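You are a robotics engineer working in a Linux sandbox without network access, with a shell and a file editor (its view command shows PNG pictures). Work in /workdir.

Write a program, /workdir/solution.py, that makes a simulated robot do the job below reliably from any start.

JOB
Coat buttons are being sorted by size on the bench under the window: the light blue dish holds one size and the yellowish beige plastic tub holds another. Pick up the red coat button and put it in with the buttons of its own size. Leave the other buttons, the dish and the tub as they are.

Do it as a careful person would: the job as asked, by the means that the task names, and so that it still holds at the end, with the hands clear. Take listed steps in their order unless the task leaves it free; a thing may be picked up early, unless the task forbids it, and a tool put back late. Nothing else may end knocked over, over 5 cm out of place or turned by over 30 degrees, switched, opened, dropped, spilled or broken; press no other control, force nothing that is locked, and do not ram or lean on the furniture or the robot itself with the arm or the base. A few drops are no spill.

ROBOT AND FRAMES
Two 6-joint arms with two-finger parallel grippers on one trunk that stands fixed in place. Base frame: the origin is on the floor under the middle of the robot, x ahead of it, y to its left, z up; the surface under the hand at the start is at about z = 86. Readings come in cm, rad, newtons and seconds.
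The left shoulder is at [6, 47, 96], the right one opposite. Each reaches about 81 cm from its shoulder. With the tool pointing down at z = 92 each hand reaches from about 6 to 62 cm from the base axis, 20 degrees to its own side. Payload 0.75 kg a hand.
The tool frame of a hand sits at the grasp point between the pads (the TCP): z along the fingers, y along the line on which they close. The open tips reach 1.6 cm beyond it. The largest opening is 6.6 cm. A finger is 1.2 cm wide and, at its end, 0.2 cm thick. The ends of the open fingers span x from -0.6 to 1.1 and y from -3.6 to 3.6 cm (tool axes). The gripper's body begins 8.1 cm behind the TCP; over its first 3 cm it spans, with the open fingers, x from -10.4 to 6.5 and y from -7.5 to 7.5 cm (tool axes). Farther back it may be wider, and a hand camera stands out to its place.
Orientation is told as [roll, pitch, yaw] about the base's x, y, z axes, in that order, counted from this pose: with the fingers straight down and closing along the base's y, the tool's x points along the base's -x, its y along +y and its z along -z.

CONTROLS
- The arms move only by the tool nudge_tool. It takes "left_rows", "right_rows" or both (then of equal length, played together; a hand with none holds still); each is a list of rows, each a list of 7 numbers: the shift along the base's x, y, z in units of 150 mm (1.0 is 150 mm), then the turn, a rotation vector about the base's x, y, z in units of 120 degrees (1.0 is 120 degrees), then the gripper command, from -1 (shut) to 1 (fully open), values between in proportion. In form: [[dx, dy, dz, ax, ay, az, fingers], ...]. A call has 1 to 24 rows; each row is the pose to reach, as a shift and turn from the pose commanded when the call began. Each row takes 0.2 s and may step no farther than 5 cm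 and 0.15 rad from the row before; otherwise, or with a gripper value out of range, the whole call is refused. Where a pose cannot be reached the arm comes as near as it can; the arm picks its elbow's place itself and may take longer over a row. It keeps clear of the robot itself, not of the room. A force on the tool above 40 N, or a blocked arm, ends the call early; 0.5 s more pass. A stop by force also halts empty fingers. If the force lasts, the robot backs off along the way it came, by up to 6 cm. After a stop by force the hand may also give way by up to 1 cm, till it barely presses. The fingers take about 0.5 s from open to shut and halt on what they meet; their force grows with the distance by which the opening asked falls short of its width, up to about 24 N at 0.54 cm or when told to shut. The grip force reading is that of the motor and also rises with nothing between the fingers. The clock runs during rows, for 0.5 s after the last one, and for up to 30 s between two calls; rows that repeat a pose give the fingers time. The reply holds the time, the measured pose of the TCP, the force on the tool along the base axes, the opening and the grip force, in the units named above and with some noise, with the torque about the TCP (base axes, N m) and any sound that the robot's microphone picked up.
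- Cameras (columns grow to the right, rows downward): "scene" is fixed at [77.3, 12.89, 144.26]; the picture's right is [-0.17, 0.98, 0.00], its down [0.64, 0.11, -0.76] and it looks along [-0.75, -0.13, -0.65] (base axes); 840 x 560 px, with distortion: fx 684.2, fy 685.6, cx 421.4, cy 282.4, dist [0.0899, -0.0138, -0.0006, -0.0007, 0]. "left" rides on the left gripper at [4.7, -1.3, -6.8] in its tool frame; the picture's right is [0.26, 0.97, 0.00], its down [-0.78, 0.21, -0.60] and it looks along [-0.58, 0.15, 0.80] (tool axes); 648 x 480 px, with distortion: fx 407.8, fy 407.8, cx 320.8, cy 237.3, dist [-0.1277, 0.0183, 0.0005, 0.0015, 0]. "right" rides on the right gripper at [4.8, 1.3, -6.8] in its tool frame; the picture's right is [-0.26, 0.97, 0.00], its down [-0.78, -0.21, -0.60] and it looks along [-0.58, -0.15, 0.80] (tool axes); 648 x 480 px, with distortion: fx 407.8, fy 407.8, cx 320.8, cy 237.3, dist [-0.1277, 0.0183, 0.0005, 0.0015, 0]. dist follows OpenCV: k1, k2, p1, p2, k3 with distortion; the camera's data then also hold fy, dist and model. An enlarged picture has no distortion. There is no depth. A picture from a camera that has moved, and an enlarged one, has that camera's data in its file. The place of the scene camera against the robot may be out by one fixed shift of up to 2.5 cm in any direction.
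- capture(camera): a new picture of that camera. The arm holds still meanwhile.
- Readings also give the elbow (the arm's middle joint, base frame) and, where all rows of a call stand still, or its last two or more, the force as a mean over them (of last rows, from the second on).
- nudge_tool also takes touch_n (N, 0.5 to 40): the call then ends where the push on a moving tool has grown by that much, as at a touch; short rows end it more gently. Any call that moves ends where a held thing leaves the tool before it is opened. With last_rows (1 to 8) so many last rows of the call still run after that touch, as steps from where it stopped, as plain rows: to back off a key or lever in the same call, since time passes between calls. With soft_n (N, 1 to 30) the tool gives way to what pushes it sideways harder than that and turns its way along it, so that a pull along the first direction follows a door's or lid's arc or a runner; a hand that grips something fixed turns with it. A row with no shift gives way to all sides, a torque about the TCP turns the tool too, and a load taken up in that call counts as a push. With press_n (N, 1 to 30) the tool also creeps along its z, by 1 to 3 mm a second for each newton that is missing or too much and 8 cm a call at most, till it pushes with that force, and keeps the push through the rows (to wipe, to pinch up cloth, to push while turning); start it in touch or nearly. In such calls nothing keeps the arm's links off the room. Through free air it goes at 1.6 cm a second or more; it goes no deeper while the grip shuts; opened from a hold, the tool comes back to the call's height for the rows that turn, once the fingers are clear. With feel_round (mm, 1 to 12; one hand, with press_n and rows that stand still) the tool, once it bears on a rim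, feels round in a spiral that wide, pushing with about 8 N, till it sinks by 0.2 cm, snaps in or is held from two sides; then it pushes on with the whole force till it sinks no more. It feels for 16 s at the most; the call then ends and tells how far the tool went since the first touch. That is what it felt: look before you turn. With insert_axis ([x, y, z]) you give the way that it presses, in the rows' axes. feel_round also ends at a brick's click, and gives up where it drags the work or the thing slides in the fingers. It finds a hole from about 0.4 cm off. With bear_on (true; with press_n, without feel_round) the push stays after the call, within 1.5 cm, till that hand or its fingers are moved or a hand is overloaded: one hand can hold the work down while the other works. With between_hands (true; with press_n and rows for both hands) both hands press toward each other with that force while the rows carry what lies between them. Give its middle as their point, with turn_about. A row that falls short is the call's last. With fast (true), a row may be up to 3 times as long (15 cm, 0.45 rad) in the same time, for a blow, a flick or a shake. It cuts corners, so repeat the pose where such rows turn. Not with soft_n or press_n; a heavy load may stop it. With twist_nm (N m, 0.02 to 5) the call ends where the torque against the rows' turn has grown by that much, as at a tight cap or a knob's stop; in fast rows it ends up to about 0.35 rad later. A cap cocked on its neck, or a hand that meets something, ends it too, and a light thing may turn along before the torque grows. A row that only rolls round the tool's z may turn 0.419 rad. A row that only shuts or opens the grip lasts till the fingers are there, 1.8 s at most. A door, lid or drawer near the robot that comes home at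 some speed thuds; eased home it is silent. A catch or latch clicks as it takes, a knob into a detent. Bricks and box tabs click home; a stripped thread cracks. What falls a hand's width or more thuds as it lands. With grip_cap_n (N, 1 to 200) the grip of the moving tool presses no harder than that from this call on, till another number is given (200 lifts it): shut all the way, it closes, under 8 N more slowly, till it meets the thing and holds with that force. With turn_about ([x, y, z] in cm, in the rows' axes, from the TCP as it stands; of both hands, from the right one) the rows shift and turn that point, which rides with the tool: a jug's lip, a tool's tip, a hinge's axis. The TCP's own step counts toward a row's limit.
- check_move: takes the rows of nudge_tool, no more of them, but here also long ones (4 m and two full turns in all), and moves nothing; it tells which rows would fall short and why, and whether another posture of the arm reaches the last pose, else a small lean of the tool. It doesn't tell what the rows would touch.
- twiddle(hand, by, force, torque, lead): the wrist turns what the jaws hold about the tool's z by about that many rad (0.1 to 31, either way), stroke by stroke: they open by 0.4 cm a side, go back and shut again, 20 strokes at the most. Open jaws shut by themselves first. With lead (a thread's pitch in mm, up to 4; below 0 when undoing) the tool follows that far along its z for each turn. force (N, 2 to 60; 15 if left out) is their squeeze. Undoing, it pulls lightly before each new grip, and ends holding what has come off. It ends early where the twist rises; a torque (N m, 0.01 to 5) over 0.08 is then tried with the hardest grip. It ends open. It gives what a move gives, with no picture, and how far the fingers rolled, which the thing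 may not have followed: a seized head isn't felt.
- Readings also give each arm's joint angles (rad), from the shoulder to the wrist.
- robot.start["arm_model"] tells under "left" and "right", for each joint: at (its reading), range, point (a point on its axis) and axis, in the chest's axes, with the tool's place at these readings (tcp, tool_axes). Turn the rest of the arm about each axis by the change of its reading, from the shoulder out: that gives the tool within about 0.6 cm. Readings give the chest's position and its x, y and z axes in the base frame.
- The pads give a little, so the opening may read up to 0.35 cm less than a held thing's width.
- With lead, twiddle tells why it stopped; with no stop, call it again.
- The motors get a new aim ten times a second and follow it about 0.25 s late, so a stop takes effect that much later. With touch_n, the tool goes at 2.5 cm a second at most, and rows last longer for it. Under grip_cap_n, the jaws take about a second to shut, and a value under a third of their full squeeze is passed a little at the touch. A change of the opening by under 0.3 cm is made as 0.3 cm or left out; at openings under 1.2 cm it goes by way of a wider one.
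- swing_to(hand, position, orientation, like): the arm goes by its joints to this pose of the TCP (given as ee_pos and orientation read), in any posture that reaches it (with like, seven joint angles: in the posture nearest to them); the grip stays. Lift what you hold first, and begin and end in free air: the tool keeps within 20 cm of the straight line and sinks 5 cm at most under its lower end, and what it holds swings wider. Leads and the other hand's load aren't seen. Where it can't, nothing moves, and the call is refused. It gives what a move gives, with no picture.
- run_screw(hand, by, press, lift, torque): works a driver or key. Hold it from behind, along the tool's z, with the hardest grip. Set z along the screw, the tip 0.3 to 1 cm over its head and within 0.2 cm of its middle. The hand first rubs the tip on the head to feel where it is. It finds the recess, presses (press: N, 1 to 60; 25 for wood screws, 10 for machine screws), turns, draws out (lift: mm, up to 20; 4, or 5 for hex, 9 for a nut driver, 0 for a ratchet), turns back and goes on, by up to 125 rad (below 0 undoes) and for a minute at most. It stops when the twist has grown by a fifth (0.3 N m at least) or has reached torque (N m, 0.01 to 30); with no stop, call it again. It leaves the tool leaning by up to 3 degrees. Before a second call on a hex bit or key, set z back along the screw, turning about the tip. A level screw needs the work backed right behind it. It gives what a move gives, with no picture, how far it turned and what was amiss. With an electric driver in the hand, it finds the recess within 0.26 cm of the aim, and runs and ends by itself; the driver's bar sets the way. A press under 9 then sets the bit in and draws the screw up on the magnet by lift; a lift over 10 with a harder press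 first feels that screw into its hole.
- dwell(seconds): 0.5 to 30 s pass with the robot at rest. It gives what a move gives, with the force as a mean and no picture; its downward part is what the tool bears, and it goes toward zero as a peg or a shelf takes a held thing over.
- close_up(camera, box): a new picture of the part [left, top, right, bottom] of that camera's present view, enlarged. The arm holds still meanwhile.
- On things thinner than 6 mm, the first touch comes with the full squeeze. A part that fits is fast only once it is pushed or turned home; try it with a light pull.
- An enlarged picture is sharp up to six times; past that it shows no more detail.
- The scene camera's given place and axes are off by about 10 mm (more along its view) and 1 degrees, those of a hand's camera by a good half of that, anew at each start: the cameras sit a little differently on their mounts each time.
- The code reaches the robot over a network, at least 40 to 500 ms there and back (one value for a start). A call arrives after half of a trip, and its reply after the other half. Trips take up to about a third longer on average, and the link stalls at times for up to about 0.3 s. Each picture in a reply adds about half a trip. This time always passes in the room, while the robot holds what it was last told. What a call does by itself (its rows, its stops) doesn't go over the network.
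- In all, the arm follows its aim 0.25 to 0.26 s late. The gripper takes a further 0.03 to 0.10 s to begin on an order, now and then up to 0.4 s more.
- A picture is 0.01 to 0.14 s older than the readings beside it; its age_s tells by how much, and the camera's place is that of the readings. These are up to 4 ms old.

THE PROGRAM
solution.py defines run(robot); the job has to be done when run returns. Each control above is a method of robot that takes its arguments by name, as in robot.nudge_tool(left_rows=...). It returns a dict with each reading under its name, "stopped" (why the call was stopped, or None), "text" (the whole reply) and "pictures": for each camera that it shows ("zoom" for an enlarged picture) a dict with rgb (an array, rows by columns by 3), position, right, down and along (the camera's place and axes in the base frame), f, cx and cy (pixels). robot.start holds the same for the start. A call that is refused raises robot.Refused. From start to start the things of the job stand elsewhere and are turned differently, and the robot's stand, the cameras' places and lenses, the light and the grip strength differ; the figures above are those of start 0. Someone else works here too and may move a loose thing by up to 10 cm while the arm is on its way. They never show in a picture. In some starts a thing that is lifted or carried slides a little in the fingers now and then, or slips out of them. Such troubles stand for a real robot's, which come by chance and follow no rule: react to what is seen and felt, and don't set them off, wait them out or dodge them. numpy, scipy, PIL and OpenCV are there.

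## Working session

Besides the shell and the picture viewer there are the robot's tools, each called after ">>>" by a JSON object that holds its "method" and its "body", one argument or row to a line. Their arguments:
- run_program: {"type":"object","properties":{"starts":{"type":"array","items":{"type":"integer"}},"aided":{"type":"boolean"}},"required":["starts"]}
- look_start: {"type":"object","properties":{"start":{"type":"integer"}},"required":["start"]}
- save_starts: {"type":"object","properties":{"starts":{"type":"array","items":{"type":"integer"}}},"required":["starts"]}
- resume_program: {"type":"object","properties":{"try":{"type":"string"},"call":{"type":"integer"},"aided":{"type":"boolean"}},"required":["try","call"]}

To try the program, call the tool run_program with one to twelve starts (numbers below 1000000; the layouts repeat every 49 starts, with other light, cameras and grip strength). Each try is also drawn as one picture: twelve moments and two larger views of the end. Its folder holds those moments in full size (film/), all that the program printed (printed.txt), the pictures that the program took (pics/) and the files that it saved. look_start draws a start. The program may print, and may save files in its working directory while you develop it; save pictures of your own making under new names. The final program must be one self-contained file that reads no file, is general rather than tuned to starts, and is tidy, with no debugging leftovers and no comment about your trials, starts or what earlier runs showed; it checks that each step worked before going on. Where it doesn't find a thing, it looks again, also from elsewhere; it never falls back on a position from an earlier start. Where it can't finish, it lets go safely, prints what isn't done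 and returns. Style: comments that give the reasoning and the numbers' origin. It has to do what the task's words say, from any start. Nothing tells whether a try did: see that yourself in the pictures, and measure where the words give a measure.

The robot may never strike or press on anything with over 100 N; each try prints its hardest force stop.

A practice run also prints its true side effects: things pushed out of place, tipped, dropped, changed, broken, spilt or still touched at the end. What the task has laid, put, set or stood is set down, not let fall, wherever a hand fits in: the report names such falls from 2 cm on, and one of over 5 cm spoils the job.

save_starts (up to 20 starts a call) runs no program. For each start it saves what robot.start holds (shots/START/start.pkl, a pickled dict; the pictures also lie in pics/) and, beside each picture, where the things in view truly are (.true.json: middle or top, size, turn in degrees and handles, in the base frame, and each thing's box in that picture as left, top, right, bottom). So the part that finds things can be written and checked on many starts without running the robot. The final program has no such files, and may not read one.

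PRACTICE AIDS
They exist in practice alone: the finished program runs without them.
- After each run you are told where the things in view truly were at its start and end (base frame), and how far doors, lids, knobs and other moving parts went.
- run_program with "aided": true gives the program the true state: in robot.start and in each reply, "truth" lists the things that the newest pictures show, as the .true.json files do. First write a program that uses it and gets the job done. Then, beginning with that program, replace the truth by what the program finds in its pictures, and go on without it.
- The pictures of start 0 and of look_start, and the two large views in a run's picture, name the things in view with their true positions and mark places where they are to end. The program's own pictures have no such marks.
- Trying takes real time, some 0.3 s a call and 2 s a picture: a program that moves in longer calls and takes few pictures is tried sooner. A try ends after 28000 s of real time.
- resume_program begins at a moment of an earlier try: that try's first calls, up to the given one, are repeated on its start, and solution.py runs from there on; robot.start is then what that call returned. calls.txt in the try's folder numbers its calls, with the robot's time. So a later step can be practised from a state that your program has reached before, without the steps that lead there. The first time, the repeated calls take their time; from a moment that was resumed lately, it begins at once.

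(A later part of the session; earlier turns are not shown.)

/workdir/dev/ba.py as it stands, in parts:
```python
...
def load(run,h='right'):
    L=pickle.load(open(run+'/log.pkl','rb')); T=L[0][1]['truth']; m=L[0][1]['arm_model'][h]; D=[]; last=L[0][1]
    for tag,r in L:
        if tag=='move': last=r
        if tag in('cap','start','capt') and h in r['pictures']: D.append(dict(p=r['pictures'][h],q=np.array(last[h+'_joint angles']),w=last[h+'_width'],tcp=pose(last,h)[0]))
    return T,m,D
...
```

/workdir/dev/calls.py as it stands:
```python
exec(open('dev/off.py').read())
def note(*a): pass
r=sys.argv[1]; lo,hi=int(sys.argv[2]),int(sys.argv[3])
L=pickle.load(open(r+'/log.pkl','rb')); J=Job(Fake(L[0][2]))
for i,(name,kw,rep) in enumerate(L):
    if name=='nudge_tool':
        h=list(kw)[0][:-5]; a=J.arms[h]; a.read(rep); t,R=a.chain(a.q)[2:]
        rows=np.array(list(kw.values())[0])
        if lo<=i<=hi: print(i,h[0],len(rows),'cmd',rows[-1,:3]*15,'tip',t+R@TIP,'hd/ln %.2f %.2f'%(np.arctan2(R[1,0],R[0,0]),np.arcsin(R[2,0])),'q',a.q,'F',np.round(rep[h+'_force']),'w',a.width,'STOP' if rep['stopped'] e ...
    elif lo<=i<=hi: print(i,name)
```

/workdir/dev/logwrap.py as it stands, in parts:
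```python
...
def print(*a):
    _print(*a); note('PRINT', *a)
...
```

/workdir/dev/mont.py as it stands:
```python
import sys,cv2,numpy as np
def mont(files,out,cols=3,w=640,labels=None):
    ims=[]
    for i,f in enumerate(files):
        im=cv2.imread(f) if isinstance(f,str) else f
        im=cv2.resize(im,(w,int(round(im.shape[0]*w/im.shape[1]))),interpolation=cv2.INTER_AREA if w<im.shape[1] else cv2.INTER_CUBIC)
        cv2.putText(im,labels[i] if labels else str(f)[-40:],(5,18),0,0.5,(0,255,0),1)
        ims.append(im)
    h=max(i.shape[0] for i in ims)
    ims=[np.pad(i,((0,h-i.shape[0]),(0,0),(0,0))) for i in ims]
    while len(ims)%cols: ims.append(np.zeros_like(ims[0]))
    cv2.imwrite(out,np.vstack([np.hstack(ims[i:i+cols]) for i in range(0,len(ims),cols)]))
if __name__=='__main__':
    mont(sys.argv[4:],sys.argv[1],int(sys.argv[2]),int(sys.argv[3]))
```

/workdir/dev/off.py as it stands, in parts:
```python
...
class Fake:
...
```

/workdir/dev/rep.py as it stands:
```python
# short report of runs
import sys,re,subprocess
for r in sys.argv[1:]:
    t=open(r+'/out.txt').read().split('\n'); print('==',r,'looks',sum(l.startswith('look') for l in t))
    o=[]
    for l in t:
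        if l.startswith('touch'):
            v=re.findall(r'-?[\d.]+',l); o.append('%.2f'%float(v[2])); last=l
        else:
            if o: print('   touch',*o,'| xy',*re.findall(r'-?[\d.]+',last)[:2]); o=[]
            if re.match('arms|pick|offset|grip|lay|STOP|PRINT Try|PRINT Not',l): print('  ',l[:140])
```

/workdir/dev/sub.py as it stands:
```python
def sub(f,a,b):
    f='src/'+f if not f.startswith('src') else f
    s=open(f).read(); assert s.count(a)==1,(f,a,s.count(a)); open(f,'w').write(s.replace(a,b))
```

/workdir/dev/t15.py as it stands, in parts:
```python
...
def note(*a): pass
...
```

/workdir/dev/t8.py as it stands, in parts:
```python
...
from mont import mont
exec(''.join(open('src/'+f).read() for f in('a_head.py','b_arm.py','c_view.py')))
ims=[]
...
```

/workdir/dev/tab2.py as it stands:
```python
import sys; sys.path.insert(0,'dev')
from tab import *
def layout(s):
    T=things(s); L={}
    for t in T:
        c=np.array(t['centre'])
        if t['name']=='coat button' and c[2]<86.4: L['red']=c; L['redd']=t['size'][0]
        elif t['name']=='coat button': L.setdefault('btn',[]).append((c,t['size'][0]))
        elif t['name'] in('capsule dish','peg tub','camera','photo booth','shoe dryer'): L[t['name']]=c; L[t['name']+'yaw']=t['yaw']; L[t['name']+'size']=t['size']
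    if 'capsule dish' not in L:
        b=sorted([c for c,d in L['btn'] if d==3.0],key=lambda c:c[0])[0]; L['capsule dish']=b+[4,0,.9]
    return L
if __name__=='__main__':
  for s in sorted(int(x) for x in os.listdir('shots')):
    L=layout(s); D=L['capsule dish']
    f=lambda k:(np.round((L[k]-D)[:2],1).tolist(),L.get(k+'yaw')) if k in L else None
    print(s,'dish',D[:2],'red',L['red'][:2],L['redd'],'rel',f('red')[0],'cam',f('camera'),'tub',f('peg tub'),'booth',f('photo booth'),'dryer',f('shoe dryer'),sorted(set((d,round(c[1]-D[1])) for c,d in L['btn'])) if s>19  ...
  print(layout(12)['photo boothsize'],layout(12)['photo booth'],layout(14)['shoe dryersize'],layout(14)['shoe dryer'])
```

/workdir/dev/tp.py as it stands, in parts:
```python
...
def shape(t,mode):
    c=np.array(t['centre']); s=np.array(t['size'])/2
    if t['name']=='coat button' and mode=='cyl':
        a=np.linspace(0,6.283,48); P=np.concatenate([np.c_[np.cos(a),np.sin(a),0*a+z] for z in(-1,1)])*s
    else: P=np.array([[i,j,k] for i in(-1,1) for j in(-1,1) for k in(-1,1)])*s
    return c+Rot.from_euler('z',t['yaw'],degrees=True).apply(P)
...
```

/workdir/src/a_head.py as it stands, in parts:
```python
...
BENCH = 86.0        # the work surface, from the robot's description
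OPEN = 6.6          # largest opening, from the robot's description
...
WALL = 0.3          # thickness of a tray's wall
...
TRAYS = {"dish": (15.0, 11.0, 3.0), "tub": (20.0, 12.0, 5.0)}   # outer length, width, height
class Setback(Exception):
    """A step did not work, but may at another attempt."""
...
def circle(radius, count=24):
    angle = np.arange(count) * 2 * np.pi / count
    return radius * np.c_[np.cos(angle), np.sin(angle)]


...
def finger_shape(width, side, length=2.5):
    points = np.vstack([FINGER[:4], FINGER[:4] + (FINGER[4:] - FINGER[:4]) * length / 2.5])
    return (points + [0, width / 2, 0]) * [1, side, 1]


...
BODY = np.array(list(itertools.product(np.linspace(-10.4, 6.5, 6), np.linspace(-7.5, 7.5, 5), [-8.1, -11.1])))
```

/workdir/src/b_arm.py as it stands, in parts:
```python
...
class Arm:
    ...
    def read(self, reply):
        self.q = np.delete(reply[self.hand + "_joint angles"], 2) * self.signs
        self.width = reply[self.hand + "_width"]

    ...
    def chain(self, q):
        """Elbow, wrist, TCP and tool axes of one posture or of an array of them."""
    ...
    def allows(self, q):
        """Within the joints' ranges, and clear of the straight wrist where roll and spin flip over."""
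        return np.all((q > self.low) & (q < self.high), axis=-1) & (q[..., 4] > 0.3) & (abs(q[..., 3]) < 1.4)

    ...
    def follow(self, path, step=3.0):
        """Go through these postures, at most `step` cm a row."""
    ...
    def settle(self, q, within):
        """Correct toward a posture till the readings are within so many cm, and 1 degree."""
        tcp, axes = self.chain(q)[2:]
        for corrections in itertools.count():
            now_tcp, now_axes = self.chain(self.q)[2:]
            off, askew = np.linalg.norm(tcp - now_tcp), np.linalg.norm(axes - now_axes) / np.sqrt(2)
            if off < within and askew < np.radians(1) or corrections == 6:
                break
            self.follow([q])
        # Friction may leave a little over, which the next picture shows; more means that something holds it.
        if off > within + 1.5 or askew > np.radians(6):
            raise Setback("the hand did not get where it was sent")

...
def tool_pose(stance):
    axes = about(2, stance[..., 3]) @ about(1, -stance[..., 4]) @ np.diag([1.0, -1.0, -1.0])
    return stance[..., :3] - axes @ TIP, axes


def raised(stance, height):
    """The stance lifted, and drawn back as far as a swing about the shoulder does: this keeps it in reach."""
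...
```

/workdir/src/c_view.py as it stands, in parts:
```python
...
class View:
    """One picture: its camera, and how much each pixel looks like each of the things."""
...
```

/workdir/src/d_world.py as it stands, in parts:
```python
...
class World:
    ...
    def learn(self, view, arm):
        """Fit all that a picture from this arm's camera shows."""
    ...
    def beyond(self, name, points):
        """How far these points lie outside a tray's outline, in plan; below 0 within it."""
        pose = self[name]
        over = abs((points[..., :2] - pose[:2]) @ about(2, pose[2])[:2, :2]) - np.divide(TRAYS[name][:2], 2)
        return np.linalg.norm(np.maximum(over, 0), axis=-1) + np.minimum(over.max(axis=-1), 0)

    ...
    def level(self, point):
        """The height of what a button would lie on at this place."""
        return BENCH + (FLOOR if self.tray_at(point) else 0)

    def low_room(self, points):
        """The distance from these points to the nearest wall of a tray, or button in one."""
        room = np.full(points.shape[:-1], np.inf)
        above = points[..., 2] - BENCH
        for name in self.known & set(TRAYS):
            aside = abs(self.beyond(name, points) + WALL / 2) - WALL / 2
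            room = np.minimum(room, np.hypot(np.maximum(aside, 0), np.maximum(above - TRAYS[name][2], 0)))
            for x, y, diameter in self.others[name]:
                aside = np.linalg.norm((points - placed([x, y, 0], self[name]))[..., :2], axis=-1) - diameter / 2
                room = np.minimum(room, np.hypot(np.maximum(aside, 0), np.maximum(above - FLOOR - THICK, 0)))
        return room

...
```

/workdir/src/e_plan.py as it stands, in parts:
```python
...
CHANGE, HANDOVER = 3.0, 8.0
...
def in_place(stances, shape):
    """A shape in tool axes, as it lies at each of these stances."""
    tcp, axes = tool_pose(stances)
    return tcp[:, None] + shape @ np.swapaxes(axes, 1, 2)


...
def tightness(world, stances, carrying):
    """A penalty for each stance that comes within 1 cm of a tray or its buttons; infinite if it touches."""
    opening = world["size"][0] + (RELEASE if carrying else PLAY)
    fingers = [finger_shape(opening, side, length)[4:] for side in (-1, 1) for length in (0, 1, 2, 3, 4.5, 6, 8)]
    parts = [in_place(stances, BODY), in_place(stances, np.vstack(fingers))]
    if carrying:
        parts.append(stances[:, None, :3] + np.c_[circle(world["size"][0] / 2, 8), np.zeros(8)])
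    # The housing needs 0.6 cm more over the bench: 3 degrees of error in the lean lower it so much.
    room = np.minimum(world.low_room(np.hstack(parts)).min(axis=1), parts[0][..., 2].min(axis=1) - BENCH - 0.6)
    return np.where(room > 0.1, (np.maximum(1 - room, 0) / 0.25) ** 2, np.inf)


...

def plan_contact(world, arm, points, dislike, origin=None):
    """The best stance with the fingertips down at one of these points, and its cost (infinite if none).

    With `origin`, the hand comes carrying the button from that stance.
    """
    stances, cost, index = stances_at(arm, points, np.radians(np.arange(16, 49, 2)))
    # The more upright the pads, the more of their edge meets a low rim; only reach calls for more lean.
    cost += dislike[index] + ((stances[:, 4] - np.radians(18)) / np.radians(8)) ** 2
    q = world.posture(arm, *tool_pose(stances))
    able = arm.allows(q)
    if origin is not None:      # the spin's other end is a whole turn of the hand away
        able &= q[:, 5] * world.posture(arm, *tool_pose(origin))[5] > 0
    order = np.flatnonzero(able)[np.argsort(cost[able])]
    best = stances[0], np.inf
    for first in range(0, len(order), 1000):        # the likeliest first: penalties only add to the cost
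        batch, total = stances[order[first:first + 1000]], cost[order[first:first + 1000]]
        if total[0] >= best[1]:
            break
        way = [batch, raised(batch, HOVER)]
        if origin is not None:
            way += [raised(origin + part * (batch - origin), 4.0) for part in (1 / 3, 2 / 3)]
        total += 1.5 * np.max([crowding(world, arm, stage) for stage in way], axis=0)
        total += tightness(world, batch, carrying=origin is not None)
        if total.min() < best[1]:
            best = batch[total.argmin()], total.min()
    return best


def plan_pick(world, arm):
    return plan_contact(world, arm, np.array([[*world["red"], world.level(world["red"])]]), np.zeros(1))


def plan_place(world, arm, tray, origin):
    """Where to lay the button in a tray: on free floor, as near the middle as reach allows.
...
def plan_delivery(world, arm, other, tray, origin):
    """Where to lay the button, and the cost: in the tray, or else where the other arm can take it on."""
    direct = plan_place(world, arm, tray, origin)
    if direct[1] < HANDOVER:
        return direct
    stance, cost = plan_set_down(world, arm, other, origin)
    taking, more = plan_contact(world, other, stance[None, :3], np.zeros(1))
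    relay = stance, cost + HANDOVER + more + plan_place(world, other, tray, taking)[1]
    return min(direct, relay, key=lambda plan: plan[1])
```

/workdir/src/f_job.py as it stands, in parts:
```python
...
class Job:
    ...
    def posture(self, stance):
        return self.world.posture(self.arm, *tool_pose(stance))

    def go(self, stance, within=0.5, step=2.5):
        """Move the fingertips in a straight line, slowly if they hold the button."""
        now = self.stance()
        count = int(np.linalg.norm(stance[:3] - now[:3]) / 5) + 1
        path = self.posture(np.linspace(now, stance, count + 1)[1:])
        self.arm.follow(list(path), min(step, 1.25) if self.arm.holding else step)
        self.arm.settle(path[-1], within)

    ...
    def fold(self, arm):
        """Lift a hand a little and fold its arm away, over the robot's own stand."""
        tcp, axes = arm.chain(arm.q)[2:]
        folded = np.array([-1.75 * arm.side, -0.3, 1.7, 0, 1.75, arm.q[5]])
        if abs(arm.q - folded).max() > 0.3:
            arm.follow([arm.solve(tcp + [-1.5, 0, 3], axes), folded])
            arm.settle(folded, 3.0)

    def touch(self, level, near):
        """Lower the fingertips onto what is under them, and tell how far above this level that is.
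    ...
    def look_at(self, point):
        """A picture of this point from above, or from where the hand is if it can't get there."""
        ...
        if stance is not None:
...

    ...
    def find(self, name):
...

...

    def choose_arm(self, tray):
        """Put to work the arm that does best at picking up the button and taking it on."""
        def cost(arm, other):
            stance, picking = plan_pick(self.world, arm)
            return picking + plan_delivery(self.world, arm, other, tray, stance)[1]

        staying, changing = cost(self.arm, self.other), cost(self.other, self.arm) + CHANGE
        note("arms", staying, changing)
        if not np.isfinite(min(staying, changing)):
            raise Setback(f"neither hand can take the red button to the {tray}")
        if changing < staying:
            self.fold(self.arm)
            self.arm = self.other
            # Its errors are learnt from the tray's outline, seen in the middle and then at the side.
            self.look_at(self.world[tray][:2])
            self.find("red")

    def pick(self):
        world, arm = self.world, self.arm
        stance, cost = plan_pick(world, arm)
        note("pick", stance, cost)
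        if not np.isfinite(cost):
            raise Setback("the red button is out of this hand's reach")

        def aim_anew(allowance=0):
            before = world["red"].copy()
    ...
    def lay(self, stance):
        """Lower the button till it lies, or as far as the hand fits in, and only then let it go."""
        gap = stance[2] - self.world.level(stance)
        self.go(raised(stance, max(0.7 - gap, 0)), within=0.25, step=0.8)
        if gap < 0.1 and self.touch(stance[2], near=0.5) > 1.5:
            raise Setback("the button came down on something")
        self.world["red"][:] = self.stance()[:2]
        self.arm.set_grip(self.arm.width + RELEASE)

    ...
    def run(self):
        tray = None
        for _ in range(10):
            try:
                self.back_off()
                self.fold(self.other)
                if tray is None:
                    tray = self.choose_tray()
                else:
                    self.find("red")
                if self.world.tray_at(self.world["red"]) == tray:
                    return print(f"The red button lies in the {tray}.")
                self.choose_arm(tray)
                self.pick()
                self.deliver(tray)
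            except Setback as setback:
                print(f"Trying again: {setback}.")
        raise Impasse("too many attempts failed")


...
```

```bash
cd /workdir && python3 dev/rep.py runs/016_start53; python3 dev/calls.py runs/016_start53 40 119 | cut -c1-175; sed -n '/^lay/,$p' runs/016_start53/out.txt | grep -v "^touch" | cut -c1-150
```

```text
== runs/016_start53 looks 17
   arms 49.6 65.48
   pick [51.49  2.26 86.    1.03  0.49] 5.13
   touch 0.54 0.48 0.24 0.10 0.13 0.14 | xy 0. 0.
   offset 0.05 0.05 0.14
   grip 2.73
   lay [66.37 -7.95 86.4   0.92  0.7 ] 31.84
   STOP [0.49 1.03 0.6  0.38 0.91 2.57] stopped in row 3 (right hand): the force on the tool passed its limit at 40 N (the readings are from af
   touch 2.17 2.09 2.09 2.08 2.03 1.98 | xy 0. 0.
   PRINT Trying again: the button came down on something.
   touch 0.92 0.61 0.49 0.31 0.33 0.05 0.05 0.07 0.07 | xy 0. 0.
   arms 39.22 inf
   pick [ 56.02 -15.18  86.     0.27   0.31] 0.
   touch 0.36 0.34 0.18 0.03 0.03 0.09 | xy 0. 0.
   offset -0.13 0.08 0.09
   grip 2.89
   lay [67.87 -6.15 87.    0.38  0.77] 34.72
40 r 4 cmd [-0.41 -0.79  3.21] tip [50.44  0.43 89.52] hd/ln 1.01 0.44 q [0.78 0.84 0.81 0.15 1.07 2.85] F [-3. -2. -8.] w 2.73 
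41 r 3 cmd [0.01 0.01 0.44] tip [50.47  0.47 90.11] hd/ln 1.01 0.45 q [0.77 0.83 0.81 0.16 1.07 2.85] F [10. 10. -3.] w 2.73 
42 r 17 cmd [14.57 -9.78 -1.9 ] tip [65.32 -8.93 90.8 ] hd/ln 0.89 0.68 q [0.48 0.98 0.58 0.35 0.98 2.62] F [-19.  -9.   0.] w 2.73 
43 r 3 cmd [-0.28  0.16 -0.89] tip [65.28 -8.94 90.37] hd/ln 0.90 0.67 q [0.48 0.99 0.58 0.35 0.98 2.61] F [-4. -3.  4.] w 2.73 
44 r 3 cmd [-0.25  0.16 -0.46] tip [64.98 -8.93 89.41] hd/ln 0.90 0.65 q [0.48 1.01 0.56 0.35 1.   2.61] F [-32. -16.  -3.] w 2.73 
45 r 3 cmd [0.06 0.16 1.9 ] tip [64.99 -8.77 89.42] hd/ln 0.90 0.65 q [0.49 1.01 0.57 0.35 0.99 2.61] F [ 8.  4. -0.] w 2.73 
46 r 3 cmd [-0.01 -0.02  0.48] tip [65.   -8.68 89.55] hd/ln 0.89 0.66 q [0.49 1.   0.58 0.35 0.99 2.62] F [34. 17.  0.] w 2.73 
47 capture
48 r 8 cmd [ 0.2   0.21 -5.04] tip [65.42 -8.39 88.07] hd/ln 0.90 0.68 q [0.49 1.02 0.61 0.37 0.92 2.58] F [2. 0. 7.] w 2.73 
49 r 3 cmd [-0.13  0.02 -1.29] tip [65.48 -8.29 88.08] hd/ln 0.90 0.69 q [0.49 1.02 0.6  0.37 0.92 2.58] F [-11.  -7.  11.] w 2.73 
50 r 3 cmd [-0.22 -0.08 -1.29] tip [65.52 -8.16 88.06] hd/ln 0.91 0.69 q [0.49 1.03 0.59 0.38 0.92 2.57] F [-25. -14.  14.] w 2.73 
51 r 3 cmd [-0.36 -0.26 -1.45] tip [65.6  -8.21 88.08] hd/ln 0.91 0.69 q [0.49 1.03 0.6  0.38 0.92 2.57] F [24. 12. 26.] w 2.73 
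52 r 3 cmd [-0.37 -0.18 -1.26] tip [65.57 -8.21 88.03] hd/ln 0.92 0.69 q [0.49 1.03 0.59 0.37 0.92 2.57] F [-8. -4. 22.] w 2.73 
53 r 3 cmd [-0.36 -0.2  -1.2 ] tip [65.62 -8.08 88.1 ] hd/ln 0.91 0.70 q [0.49 1.03 0.6  0.38 0.91 2.57] F [21. 11.  4.] w 2.73 STOP
54 r 3 cmd [-0.4  -0.31 -2.23] tip [65.64 -8.3  88.12] hd/ln 0.91 0.68 q [0.49 1.04 0.57 0.36 0.94 2.58] F [-3. -1.  8.] w 2.73 
55 r 3 cmd [-0.02 -0.01 -0.2 ] tip [65.68 -8.29 88.21] hd/ln 0.91 0.68 q [0.49 1.04 0.57 0.36 0.94 2.58] F [-10.  -5.   7.] w 2.73 
56 r 3 cmd [-0.02 -0.01 -0.2 ] tip [65.63 -8.27 88.14] hd/ln 0.91 0.68 q [0.49 1.04 0.57 0.36 0.94 2.58] F [-3. -1. 10.] w 2.73 
57 r 3 cmd [-0.02 -0.01 -0.2 ] tip [65.65 -8.23 88.14] hd/ln 0.91 0.68 q [0.49 1.04 0.56 0.36 0.95 2.58] F [-26. -14.   6.] w 2.73 
58 r 3 cmd [-0.02 -0.01 -0.2 ] tip [65.64 -8.21 88.13] hd/ln 0.91 0.68 q [0.49 1.04 0.56 0.37 0.94 2.58] F [ 2.  0. 12.] w 2.73 
59 r 3 cmd [-0.02 -0.01 -0.2 ] tip [65.67 -8.22 88.08] hd/ln 0.91 0.68 q [0.49 1.04 0.56 0.37 0.94 2.58] F [ 6.  3. 13.] w 2.73 
60 r 3 cmd [-0.02 -0.01 -0.2 ] tip [65.69 -8.24 88.02] hd/ln 0.91 0.68 q [0.49 1.04 0.56 0.36 0.94 2.58] F [12.  6. 13.] w 2.73 
61 r 5 cmd [ 0.11 -0.15  4.11] tip [65.27 -8.48 88.21] hd/ln 0.90 0.66 q [0.48 1.06 0.52 0.37 1.01 2.6 ] F [-9. -4. -3.] w 2.73 
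62 r 3 cmd [ 0.15 -0.08  1.62] tip [65.31 -8.61 88.33] hd/ln 0.90 0.66 q [0.48 1.06 0.51 0.38 1.01 2.59] F [ 5.  4. -6.] w 2.73 
63 r 3 cmd [0.08 0.03 1.5 ] tip [65.43 -8.53 89.93] hd/ln 0.92 0.68 q [0.48 1.03 0.52 0.38 1.01 2.58] F [20. 11. -3.] w 2.73 
64 r 14 cmd [-11.76  -7.37  -0.43] tip [ 53.84 -16.49  90.8 ] hd/ln 0.77 0.33 q [0.53 0.56 1.24 0.11 1.03 2.86] F [20. 10. -2.] w 2.73 
65 r 3 cmd [ 0.38  0.3  -0.78] tip [ 53.86 -16.43  91.2 ] hd/ln 0.76 0.33 q [0.53 0.56 1.23 0.11 1.04 2.87] F [-16. -10.  -5.] w 2.73 
66 r 3 cmd [ 0.32  0.22 -1.21] tip [ 54.13 -16.23  90.28] hd/ln 0.74 0.31 q [0.53 0.59 1.2  0.11 1.05 2.89] F [-19. -12.  -3.] w 2.73 
67 r 6 cmd [ 0.64  0.59 -3.79] tip [ 54.84 -15.61  86.67] hd/ln 0.75 0.31 q [0.54 0.67 1.2  0.11 0.99 2.88] F [-9. -7.  2.] w 2.73 
68 r 3 cmd [-0.03 -0.02 -0.2 ] tip [ 54.91 -15.53  86.71] hd/ln 0.75 0.31 q [0.54 0.67 1.2  0.11 0.98 2.88] F [-4. -2.  5.] w 2.73 
69 r 3 cmd [-0.03 -0.02 -0.2 ] tip [ 54.84 -15.57  86.4 ] hd/ln 0.75 0.31 q [0.54 0.67 1.2  0.11 0.98 2.88] F [-12.  -7.   0.] w 2.73 
70 r 3 cmd [-0.03 -0.02 -0.2 ] tip [ 54.82 -15.58  86.29] hd/ln 0.75 0.30 q [0.54 0.67 1.2  0.11 0.98 2.88] F [-3. -2.  4.] w 2.73 
71 r 3 cmd [-0.03 -0.02 -0.2 ] tip [ 54.78 -15.57  86.12] hd/ln 0.75 0.30 q [0.54 0.68 1.2  0.11 0.98 2.88] F [-6. -4.  3.] w 2.73 
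72 r 3 cmd [-0.03 -0.02 -0.2 ] tip [ 54.81 -15.55  86.13] hd/ln 0.75 0.30 q [0.54 0.68 1.2  0.11 0.98 2.88] F [2. 1. 6.] w 2.73 
73 r 3 cmd [-0.03 -0.02 -0.2 ] tip [ 54.75 -15.58  85.86] hd/ln 0.75 0.30 q [0.54 0.68 1.19 0.11 0.99 2.88] F [-12.  -7.   2.] w 2.73 
74 r 3 cmd [-0.03 -0.02 -0.2 ] tip [ 54.75 -15.58  85.86] hd/ln 0.75 0.30 q [0.54 0.68 1.19 0.11 0.99 2.88] F [-7. -5.  6.] w 2.73 
75 r 3 cmd [-0.03 -0.02 -0.2 ] tip [ 54.8  -15.55  85.87] hd/ln 0.75 0.30 q [0.54 0.68 1.19 0.11 0.98 2.88] F [ 4.  2. 11.] w 2.73 
76 r 3 cmd [-0.03 -0.02 -0.2 ] tip [ 54.79 -15.52  85.88] hd/ln 0.75 0.30 q [0.54 0.68 1.19 0.11 0.98 2.87] F [-11.  -6.   8.] w 2.73 
77 r 8 cmd [0. 0. 0.] tip [ 55.03 -15.76  85.9 ] hd/ln 0.75 0.30 q [0.53 0.68 1.19 0.11 0.98 2.87] F [ 1. -1. 10.] w 3.63 
78 r 7 cmd [0.52 0.31 4.06] tip [ 54.94 -15.57  86.84] hd/ln 0.75 0.31 q [0.54 0.67 1.19 0.11 0.99 2.88] F [14.  8. -3.] w 3.63 
79 r 7 cmd [-2.64 -2.49 11.03] tip [ 52.59 -17.51  97.83] hd/ln 0.76 0.32 q [0.52 0.47 1.15 0.11 1.22 2.88] F [ -3.  -1. -10.] w 3.63 
80 r 8 cmd [0. 0. 0.] tip [ 52.52 -17.48  97.82] hd/ln 0.76 0.32 q [0.53 0.47 1.15 0.11 1.22 2.88] F [2. 2. 2.] w 6.59 
81 r 5 cmd [-2.43 -2.34  7.11] tip [ 50.52 -19.76 105.23] hd/ln 0.76 0.33 q [0.51 0.35 1.09 0.11 1.38 2.88] F [-1. -1. -9.] w 6.59 
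82 r 4 cmd [5.01 0.19 3.96] tip [ 55.47 -19.44 111.01] hd/ln 0.74 0.56 q [0.43 0.39 0.91 0.2  1.31 2.83] F [-15.  -5.  -6.] w 6.59 
83 capture
84 r 20 cmd [-2.49 -1.14  2.35] tip [ 53.39 -20.59 113.57] hd/ln 2.83 -0.24 q [0.42 0.31 0.95 0.24 1.37 0.68] F [-21.  -8. -14.] w 6.59 
85 r 20 cmd [0. 0. 0.] tip [ 53.51 -20.4  113.  ] hd/ln -0.99 -0.12 q [ 0.44  0.33  0.94  0.18  1.37 -1.67] F [16.  7. 12.] w 6.59 
86 r 16 cmd [ -1.94   4.57 -16.19] tip [ 50.89 -16.63  97.65] hd/ln 0.28 0.26 q [ 0.63  0.48  1.13 -0.1   1.28 -2.77] F [-4. -4.  1.] w 6.59 
87 capture
88 r 8 cmd [0. 0. 0.] tip [ 50.76 -16.58  97.25] hd/ln 0.29 0.26 q [ 0.64  0.48  1.14 -0.1   1.28 -2.78] F [-8. -5. -1.] w 4.21 
89 r 5 cmd [ 2.64  0.52 -6.4 ] tip [ 53.18 -15.96  91.06] hd/ln 0.26 0.27 q [ 0.62  0.6   1.16 -0.11  1.14 -2.75] F [-4. -3.  3.] w 4.21 
90 capture
91 r 3 cmd [ 1.26  0.22 -3.77] tip [ 54.42 -15.93  87.18] hd/ln 0.25 0.26 q [ 0.6   0.68  1.15 -0.11  1.07 -2.75] F [-8. -6.  3.] w 4.21 
92 capture
93 r 3 cmd [ 0.34  0.25 -0.81] tip [ 54.62 -15.76  86.16] hd/ln 0.25 0.26 q [ 0.6   0.7   1.14 -0.1   1.06 -2.75] F [-18. -12.   1.] w 4.21 
94 r 3 cmd [0.14 0.08 0.21] tip [ 54.8  -15.66  86.26] hd/ln 0.24 0.26 q [ 0.6   0.7   1.13 -0.11  1.06 -2.74] F [-18. -12.  -1.] w 4.21 
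95 r 3 cmd [-0.03 -0.02 -0.22] tip [ 54.78 -15.67  86.14] hd/ln 0.24 0.26 q [ 0.6   0.7   1.13 -0.11  1.06 -2.74] F [-15. -11.   0.] w 4.21 
96 r 3 cmd [-0.03 -0.02 -0.2 ] tip [ 54.9  -15.58  86.12] hd/ln 0.24 0.27 q [ 0.6   0.71  1.13 -0.11  1.06 -2.74] F [-7. -4.  2.] w 4.21 
97 r 3 cmd [-0.03 -0.02 -0.2 ] tip [ 54.92 -15.6   85.96] hd/ln 0.24 0.27 q [ 0.6   0.71  1.13 -0.11  1.05 -2.74] F [-2. -2.  4.] w 4.21 
98 r 3 cmd [-0.03 -0.02 -0.2 ] tip [ 54.99 -15.64  85.81] hd/ln 0.24 0.27 q [ 0.6   0.71  1.13 -0.11  1.05 -2.74] F [-6. -4.  3.] w 4.21 
99 r 3 cmd [-0.03 -0.02 -0.2 ] tip [ 54.99 -15.64  85.81] hd/ln 0.24 0.27 q [ 0.6   0.71  1.13 -0.11  1.05 -2.74] F [3. 3. 8.] w 4.21 
100 r 3 cmd [-0.03 -0.02 -0.2 ] tip [ 55.01 -15.64  85.87] hd/ln 0.24 0.27 q [ 0.6   0.71  1.13 -0.11  1.05 -2.74] F [-14.  -9.   3.] w 4.21 
101 capture
102 r 8 cmd [0. 0. 0.] tip [ 54.9  -15.41  85.81] hd/ln 0.24 0.27 q [ 0.61  0.71  1.13 -0.11  1.05 -2.73] F [-7. -4.  6.] w 2.89 
103 r 6 cmd [0.47 0.32 3.95] tip [ 55.07 -15.46  86.85] hd/ln 0.24 0.28 q [ 0.61  0.7   1.13 -0.11  1.05 -2.74] F [ 5.  4. -6.] w 2.89 
104 r 4 cmd [-0.72 -0.08  3.3 ] tip [ 54.55 -15.7   89.98] hd/ln 0.24 0.28 q [ 0.61  0.65  1.11 -0.11  1.13 -2.74] F [-0. -2. -8.] w 2.89 
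105 r 16 cmd [11.59  8.78 -2.03] tip [67.04 -6.47 90.56] hd/ln 0.36 0.74 q [ 0.63  1.07  0.45 -0.21  0.9  -2.8 ] F [6. 4. 5.] w 2.89 
106 r 3 cmd [-0.47 -0.29 -0.38] tip [66.56 -6.95 88.75] hd/ln 0.36 0.71 q [ 0.64  1.05  0.53 -0.23  0.87 -2.79] F [20. 14.  2.] w 2.89 
107 r 3 cmd [0.04 0.18 0.83] tip [66.4  -6.78 88.86] hd/ln 0.37 0.71 q [ 0.64  1.06  0.51 -0.22  0.89 -2.8 ] F [-16. -12.  -5.] w 2.89 
108 r 3 cmd [0.17 0.   0.71] tip [66.63 -6.61 89.8 ] hd/ln 0.36 0.72 q [ 0.64  1.06  0.48 -0.22  0.91 -2.8 ] F [12.  8.  0.] w 2.89 
109 capture
110 r 9 cmd [ 0.09 -0.22 -5.66] tip [66.74 -6.46 86.68] hd/ln 0.37 0.73 q [ 0.64  1.07  0.57 -0.23  0.8  -2.78] F [7. 8. 8.] w 2.89 
111 r 3 cmd [ 0.26 -0.16 -0.23] tip [66.89 -6.45 86.65] hd/ln 0.37 0.73 q [ 0.64  1.09  0.53 -0.23  0.82 -2.79] F [-27. -19.   5.] w 2.89 
112 r 3 cmd [ 0.08 -0.2  -0.2 ] tip [66.95 -6.46 86.61] hd/ln 0.37 0.73 q [ 0.63  1.09  0.54 -0.23  0.81 -2.79] F [11. 11.  9.] w 2.89 
113 r 8 cmd [0. 0. 0.] tip [66.91 -6.43 86.67] hd/ln 0.38 0.72 q [ 0.63  1.1   0.52 -0.22  0.83 -2.8 ] F [-10.  -7.   7.] w 3.74 
114 r 7 cmd [0.36 0.26 4.02] tip [67.07 -6.78 86.77] hd/ln 0.36 0.72 q [ 0.63  1.1   0.51 -0.22  0.84 -2.79] F [-10.  -7.  -6.] w 3.78 
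115 r 7 cmd [-2.56 -1.02 10.79] tip [65.23 -7.89 97.  ] hd/ln 0.36 0.72 q [ 0.63  0.92  0.52 -0.19  1.01 -2.83] F [-3. -3. -9.] w 3.78 
116 r 8 cmd [0. 0. 0.] tip [65.2  -7.88 96.85] hd/ln 0.36 0.72 q [ 0.63  0.92  0.53 -0.19  1.   -2.83] F [11.  8.  4.] w 6.59 
117 r 5 cmd [-2.99 -1.24  7.25] tip [ 62.48  -8.81 104.85] hd/ln 0.36 0.72 q [ 0.65  0.8   0.49 -0.19  1.16 -2.85] F [-4. -3. -9.] w 6.59 
118 r 4 cmd [-2.79 -5.76  4.94] tip [ 59.78 -14.18 110.72] hd/ln 0.35 0.73 q [ 0.6   0.52  0.79 -0.16  1.12 -2.89] F [25. 18. 13.] w 6.59 
119 capture
lay [66.37 -7.95 86.4   0.92  0.7 ] 31.84
   call 47
      anew tub [ 65.   -29.     1.22] 1.8504061e-16
   fits right fin+141/0.77/0 dis+224/1.00/1 tub-
look ['dish', 'fingers'] [65.98 -8.42 89.9   0.92  0.69] [51.65  1.71] [2.84]
STOP [0.49 1.03 0.6  0.38 0.91 2.57] stopped in row 3 (right hand): the force on the tool passed its limit at 40 N (the readings are from after the st
PRINT Trying again: the button came down on something.
   call 83
   fits right fin+158/0.98/0 dis+109/1.00/8 tub+31/0.84/1 red+26/1.00/4
look ['dish', 'fingers', 'red', 'tub'] [ 56.54 -19.69 111.59   0.74   0.6 ] [ 56.02 -15.18] [2.84]
arms 39.22 inf
pick [ 56.02 -15.18  86.     0.27   0.31] 0.
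   call 87
      anew dish [ 38.5  -44.5   -0.52] 2.6645354e-16
      anew tub [ 67.   -33.5   -1.31] 0.0020295817
   fits right fin+158/1.00/0 dis- tub- red+50/1.00/1
look ['fingers', 'red'] [ 52.07 -16.2   97.82   0.3    0.31] [ 55.98 -15.15] [2.84]
   call 90
      anew dish [ 43.5  -30.5    0.52] 1.6157443e-16
      anew tub [ 51.   -38.5    0.87] 1.5543122e-16
   fits right fin+147/1.00/0 dis- tub- red+72/1.00/0
look ['fingers', 'red'] [ 54.3  -15.51  91.29   0.27   0.32] [ 55.96 -15.14] [2.84]
   call 92
      anew dish [55.5   4.5   0.52] 1.06819074e-16
      anew tub [ 52.   -31.5   -1.22] 1.2307288e-16
   fits right fin+147/1.00/0 dis- tub- red+98/0.97/0
look ['fingers', 'red'] [ 55.47 -15.44  87.41   0.27   0.31] [ 55.95 -15.14] [2.84]
   call 101
      anew dish [ 56.   -30.5   -1.48] 1.082225e-16
      anew tub [ 52.   -32.     0.44] 1.1185265e-16
   fits right fin+147/1.00/0 dis- tub- red+122/0.85/0
look ['fingers', 'red'] [ 56.08 -15.18  86.11   0.26   0.32] [ 55.93 -15.13] [2.84]
offset -0.13 0.08 0.09
grip 2.89
lay [67.87 -6.15 87.    0.38  0.77] 34.72
   call 109
      anew tub [ 70.5  -27.     1.22] 2.502497e-16
   fits right fin+143/0.88/0 dis+221/1.00/2 tub-
look ['dish', 'fingers'] [67.49 -6.2  90.46  0.38  0.77] [ 55.89 -15.19] [2.84]
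   call 119
      anew tub [ 68.  -28.5   0. ] 0.14247747
      anew red [67.49 -5.62] 0.97
   fits right fin+158/0.89/0 dis+194/0.96/11 tub-48/0.52/1 red- red- red+26/1.00/0
look ['dish', 'fingers', 'red'] [ 60.5  -13.5  111.48   0.35   0.78] [67.43 -5.7 ] [2.84]
PRINT The red button lies in the dish.
```

View /workdir/runs/016_start53/film.png

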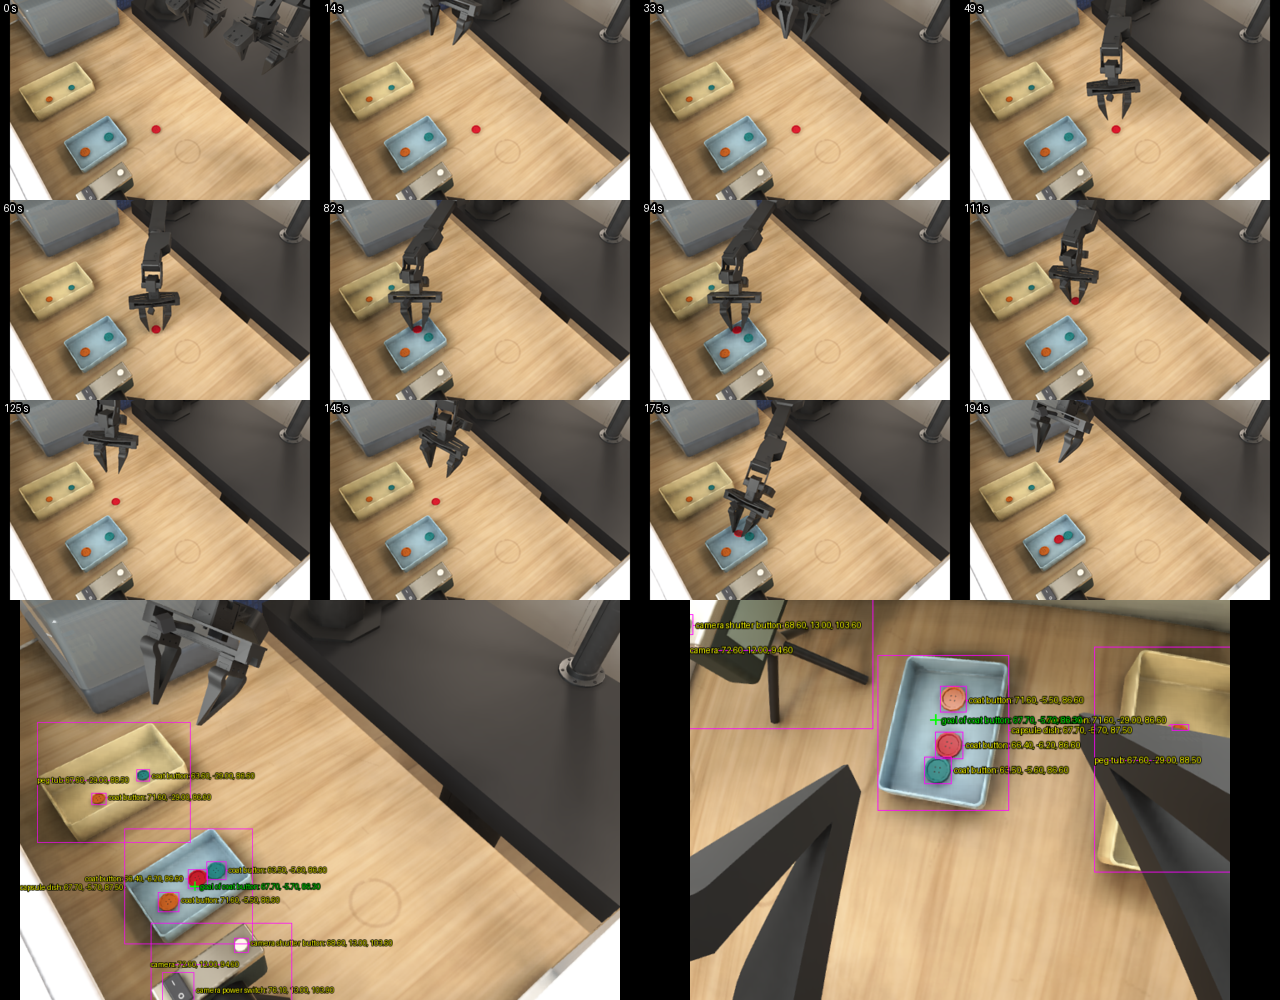

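```bash
cd /workdir && python3 - <<'E'
exec(open('dev/sub.py').read())
sub('b_arm.py','''        for corrections in itertools.count():
            now_tcp, now_axes = self.chain(self.q)[2:]
            off, askew = np.linalg.norm(tcp - now_tcp), np.linalg.norm(axes - now_axes) / np.sqrt(2)
            if off < within and askew < np.radians(1) or corrections == 6:
                break
            self.follow([q])
''','''        undone = 0      # corrections that the hand doesn't follow pile up as a push, of about 12 N a cm
        for corrections in itertools.count():
            now_tcp, now_axes = self.chain(self.q)[2:]
            off, askew = np.linalg.norm(tcp - now_tcp), np.linalg.norm(axes - now_axes) / np.sqrt(2)
            if off < within and askew < np.radians(1) or corrections == 6 or undone > 1.2:
                break
            self.follow([q])
            undone = undone + off if np.linalg.norm(self.chain(self.q)[2] - now_tcp) < off / 4 else 0
''')
sub('d_world.py','''    def low_room(self, points):
        """The distance from these points to the nearest wall of a tray, or button in one."""
        room = np.full(points.shape[:-1], np.inf)
        above = points[..., 2] - BENCH
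        for name in self.known & set(TRAYS):
            aside = abs(self.beyond(name, points) + WALL / 2) - WALL / 2
''','''    def low_room(self, points, may_enter):
        """The distance from these points to the nearest tray; if they may enter it, to its walls and buttons."""
        room = np.full(points.shape[:-1], np.inf)
        above = points[..., 2] - BENCH
        for name in self.known & set(TRAYS):
            aside = self.beyond(name, points)
            if may_enter:
                aside = abs(aside + WALL / 2) - WALL / 2
''')
sub('e_plan.py','''    fingers = [finger_shape(opening, side, length)[4:] for side in (-1, 1) for length in (0, 1, 2, 3, 4.5, 6, 8)]
    parts = [in_place(stances, BODY), in_place(stances, np.vstack(fingers))]
    if carrying:
        parts.append(stances[:, None, :3] + np.c_[circle(world["size"][0] / 2, 8), np.zeros(8)])
    # The housing needs 0.6 cm more over the bench: 3 degrees of error in the lean lower it so much.
    room = np.minimum(world.low_room(np.hstack(parts)).min(axis=1), parts[0][..., 2].min(axis=1) - BENCH - 0.6)
''','''    # Points 0.5 cm apart along the fingers' edges can't pass on both sides of a wall with room to spare.
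    fingers = [finger_shape(opening, side, length)[4:] for side in (-1, 1) for length in np.arange(0, 7, 0.5)]
    body, slim = in_place(stances, BODY), in_place(stances, np.vstack(fingers))
    if carrying:
        slim = np.hstack([slim, stances[:, None, :3] + np.c_[circle(world["size"][0] / 2, 8), np.zeros(8)]])
    # The housing needs 0.6 cm more over the bench: 3 degrees of error in the lean lower it so much.
    room = np.hstack([world.low_room(slim, True), world.low_room(body, False), body[..., 2] - BENCH - 0.6]).min(axis=1)
''')
sub('e_plan.py','''def plan_contact(world, arm, points, dislike, origin=None):
    """The best stance with the fingertips down at one of these points, and its cost (infinite if none).

    With `origin`, the hand comes carrying the button from that stance.
    """
''','''def plan_contact(world, arm, points, dislike, origin=None, end=0):
    """The best stance with the fingertips down at one of these points, and its cost (infinite if none).

    With `origin`, the hand comes carrying the button from that stance. With `end`, the spin has that sign.
    """
''')
sub('e_plan.py','''    able = arm.allows(q)
    if origin is not None:      # the spin's other end is a whole turn of the hand away
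        able &= q[:, 5] * world.posture(arm, *tool_pose(origin))[5] > 0
''','''    if origin is not None:      # the spin's other end is a whole turn of the hand away
        end = world.posture(arm, *tool_pose(origin))[5]
    able = arm.allows(q) & (q[:, 5] * end >= 0)
''')
sub('e_plan.py','''def plan_pick(world, arm):
    return plan_contact(world, arm, np.array([[*world["red"], world.level(world["red"])]]), np.zeros(1))


''','')
sub('e_plan.py','''    return min(direct, relay, key=lambda plan: plan[1])
''','''    return min(direct, relay, key=lambda plan: plan[1])


def plan_job(world, arm, other, tray):
    """Which arm is to pick the button up, and in what stance: the best for that and the delivery together."""
    point = np.array([[*world["red"], world.level(world["red"])]])
    picks = [(taker, helper, *plan_contact(world, taker, point, np.array([extra]), end=end))
             for taker, helper, extra in [(arm, other, 0.0), (other, arm, CHANGE)] for end in (-1, 1)]
    best, least = (None, None), np.inf
    for taker, helper, stance, cost in sorted(picks, key=lambda pick: pick[3]):
        if cost < least:
            note("   option", taker.hand, stance, cost)
            cost += plan_delivery(world, taker, helper, tray, stance)[1]
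            note("   total", cost)
        if cost < least:
            best, least = (taker, stance), cost
    return best
''')
sub('f_job.py','''    def choose_arm(self, tray):
        """Put to work the arm that does best at picking up the button and taking it on."""
        def cost(arm, other):
            stance, picking = plan_pick(self.world, arm)
            return picking + plan_delivery(self.world, arm, other, tray, stance)[1]

        staying, changing = cost(self.arm, self.other), cost(self.other, self.arm) + CHANGE
        note("arms", staying, changing)
        if not np.isfinite(min(staying, changing)):
            raise Setback(f"neither hand can take the red button to the {tray}")
        if changing < staying:
            self.fold(self.arm)
            self.arm = self.other
            # Its errors are learnt from the tray's outline, seen in the middle and then at the side.
            self.look_at(self.world[tray][:2])
            self.find("red")

    def pick(self):
        world, arm = self.world, self.arm
        stance, cost = plan_pick(world, arm)
        note("pick", stance, cost)
        if not np.isfinite(cost):
            raise Setback("the red button is out of this hand's reach")

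''','''    def choose_grasp(self, tray):
        """Put to work the arm that does best, and give the stance in which it is to take the button."""
        for _ in range(3):
            arm, stance = plan_job(self.world, self.arm, self.other, tray)
            if arm is None:
                break
            if arm is self.arm:
                note("pick", arm.hand, stance)
                return stance
            self.fold(self.arm)
            self.arm = arm
            # Its errors are learnt from the tray's outline, seen in the middle and then at the side.
            self.look_at(self.world[tray][:2])
            self.find("red")
        raise Setback(f"neither hand can take the red button to the {tray}")

    def pick(self, stance):
        world, arm = self.world, self.arm

''')
sub('f_job.py','''                self.choose_arm(tray)
                self.pick()
''','''                self.pick(self.choose_grasp(tray))
''')
sub('f_job.py','''        gap = stance[2] - self.world.level(stance)
        self.go(raised(stance, max(0.7 - gap, 0)), within=0.25, step=0.8)
        if gap < 0.1 and self.touch(stance[2], near=0.5) > 1.5:
            raise Setback("the button came down on something")
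''','''        level = self.world.level(stance)
        self.go(raised(stance, max(level + 0.7 - stance[2], 0)), within=0.25, step=0.8)
        if stance[2] < level + 0.1:
            self.touch(level, near=0.5)
        if self.stance()[2] > level + 1.7:      # the height is known to 0.3 cm, and 2 cm would be a fall
            raise Setback("the hand came down on something")
''')
E
bash dev/build.sh; cat dev/t15.py
```

```text
# replay a run's pictures, draw the map at the given calls, and print planner costs
exec(open('dev/off.py').read())
def note(*a): pass
r=sys.argv[1]; at=[int(x) for x in sys.argv[2:]]
L=pickle.load(open(r+'/log.pkl','rb')); s=int(r.split('start')[1]); T=layout(s%49)
J=Job(Fake(L[0][2])); W=J.world; ims=[];lab=[]
for i,(name,kw,rep) in enumerate(L):
    if name=='nudge_tool':
        a=J.arms[list(kw)[0][:-5]]; a.read(rep); a.grip=(list(kw.values())[0][-1][6]+1)/2*OPEN
    if name=='capture':
        h=kw['camera']; v=View(rep['pictures'][h]); W.learn(v,J.arms[h])
        if not at or i in at:
            ims.append(plan_img(W,T)); lab.append(str(i))
            if 'red' in W.known and 'dish' in W.known:
                for a in J.arms.values(): p=plan_pick(W,a); print(i,a.hand,'pick',*p,'place',*plan_place(W,a,'dish',p[0]),'dish',W['dish'],W.others['dish'])
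mont(ims,'dev/m1.png',3,520,lab)
```

```bash
cd /workdir && sed -i "s/re.match('arms|pick/re.match('   option|   total|arms|pick/" dev/rep.py && cat > dev/t15.py <<'E'
# replay a run's pictures up to the first plan (or the given call), and print the planner's choice
exec(open('dev/off.py').read())
def note(*a): pass
for r in sys.argv[1:]:
    L=pickle.load(open(r+'/log.pkl','rb')); t=open(r+'/out.txt').read(); t=t[:re.search('^(arms|   option)',t,re.M).start()]
    at=int(re.findall(r'call (\d+)',t)[-1])
    J=Job(Fake(L[0][2])); W=J.world
    for i,(name,kw,rep) in enumerate(L[:at+1]):
        if name=='nudge_tool':
            a=J.arms[list(kw)[0][:-5]]; a.read(rep); a.grip=(list(kw.values())[0][-1][6]+1)/2*OPEN
        if name=='capture':
            h=kw['camera']; v=View(rep['pictures'][h]); W.learn(v,J.arms[h])
    t0=time.time(); arm,st=plan_job(W,J.arm,J.other,'dish'); t1=time.time()
    other=J.arms['left' if arm.hand=='right' else 'right']
    print(r,'%.1fs'%(t1-t0),arm.hand,st,'deliver',*plan_delivery(W,arm,other,'dish',st),'dish',W['dish'],'%.1fs'%(time.time()-t1))
E
python3 dev/t15.py runs/016_start53 runs/015_start4 runs/013_start11 runs/011_start64 runs/012_start36 runs/013_start12
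```

```text
runs/016_start53 2.5s right [51.49  2.26 86.    1.03  0.49] deliver [67.69 -5.   87.6   0.8   0.8 ] 48.88539902793097 dish [68.69 -4.5  -0.  ] 0.6s
runs/015_start4 2.3s right [51.45  2.43 86.    0.63  0.45] deliver [67.68 -5.23 87.6   0.4   0.8 ] 45.926044160114216 dish [68.67 -4.22  0.01] 0.6s
runs/013_start11 1.4s left [57.47  6.09 86.   -0.17  0.52] deliver [48.    3.   86.   -0.51  0.35] 21.893590707067208 dish [68.68 -9.92  0.  ] 0.6s
runs/011_start64 1.3s left [57.6   7.36 86.   -0.06  0.52] deliver [48.    3.   86.   -0.51  0.31] 43.746048525732796 dish [67.39 -5.29 -0.  ] 0.6s
runs/012_start36 0.7s left [45.85 19.76 86.    0.    0.42] deliver [55.12  2.71 86.4  -0.43  0.45] 6.93006166968358 dish [55.62  4.21 -0.  ] 0.6s
runs/013_start12 0.4s right [27.08 19.17 86.    1.06  0.56] deliver [44.88  3.05 86.4   0.61  0.42] 0.9657629449011153 dish [44.88  3.55  0.  ] 0.2s
```

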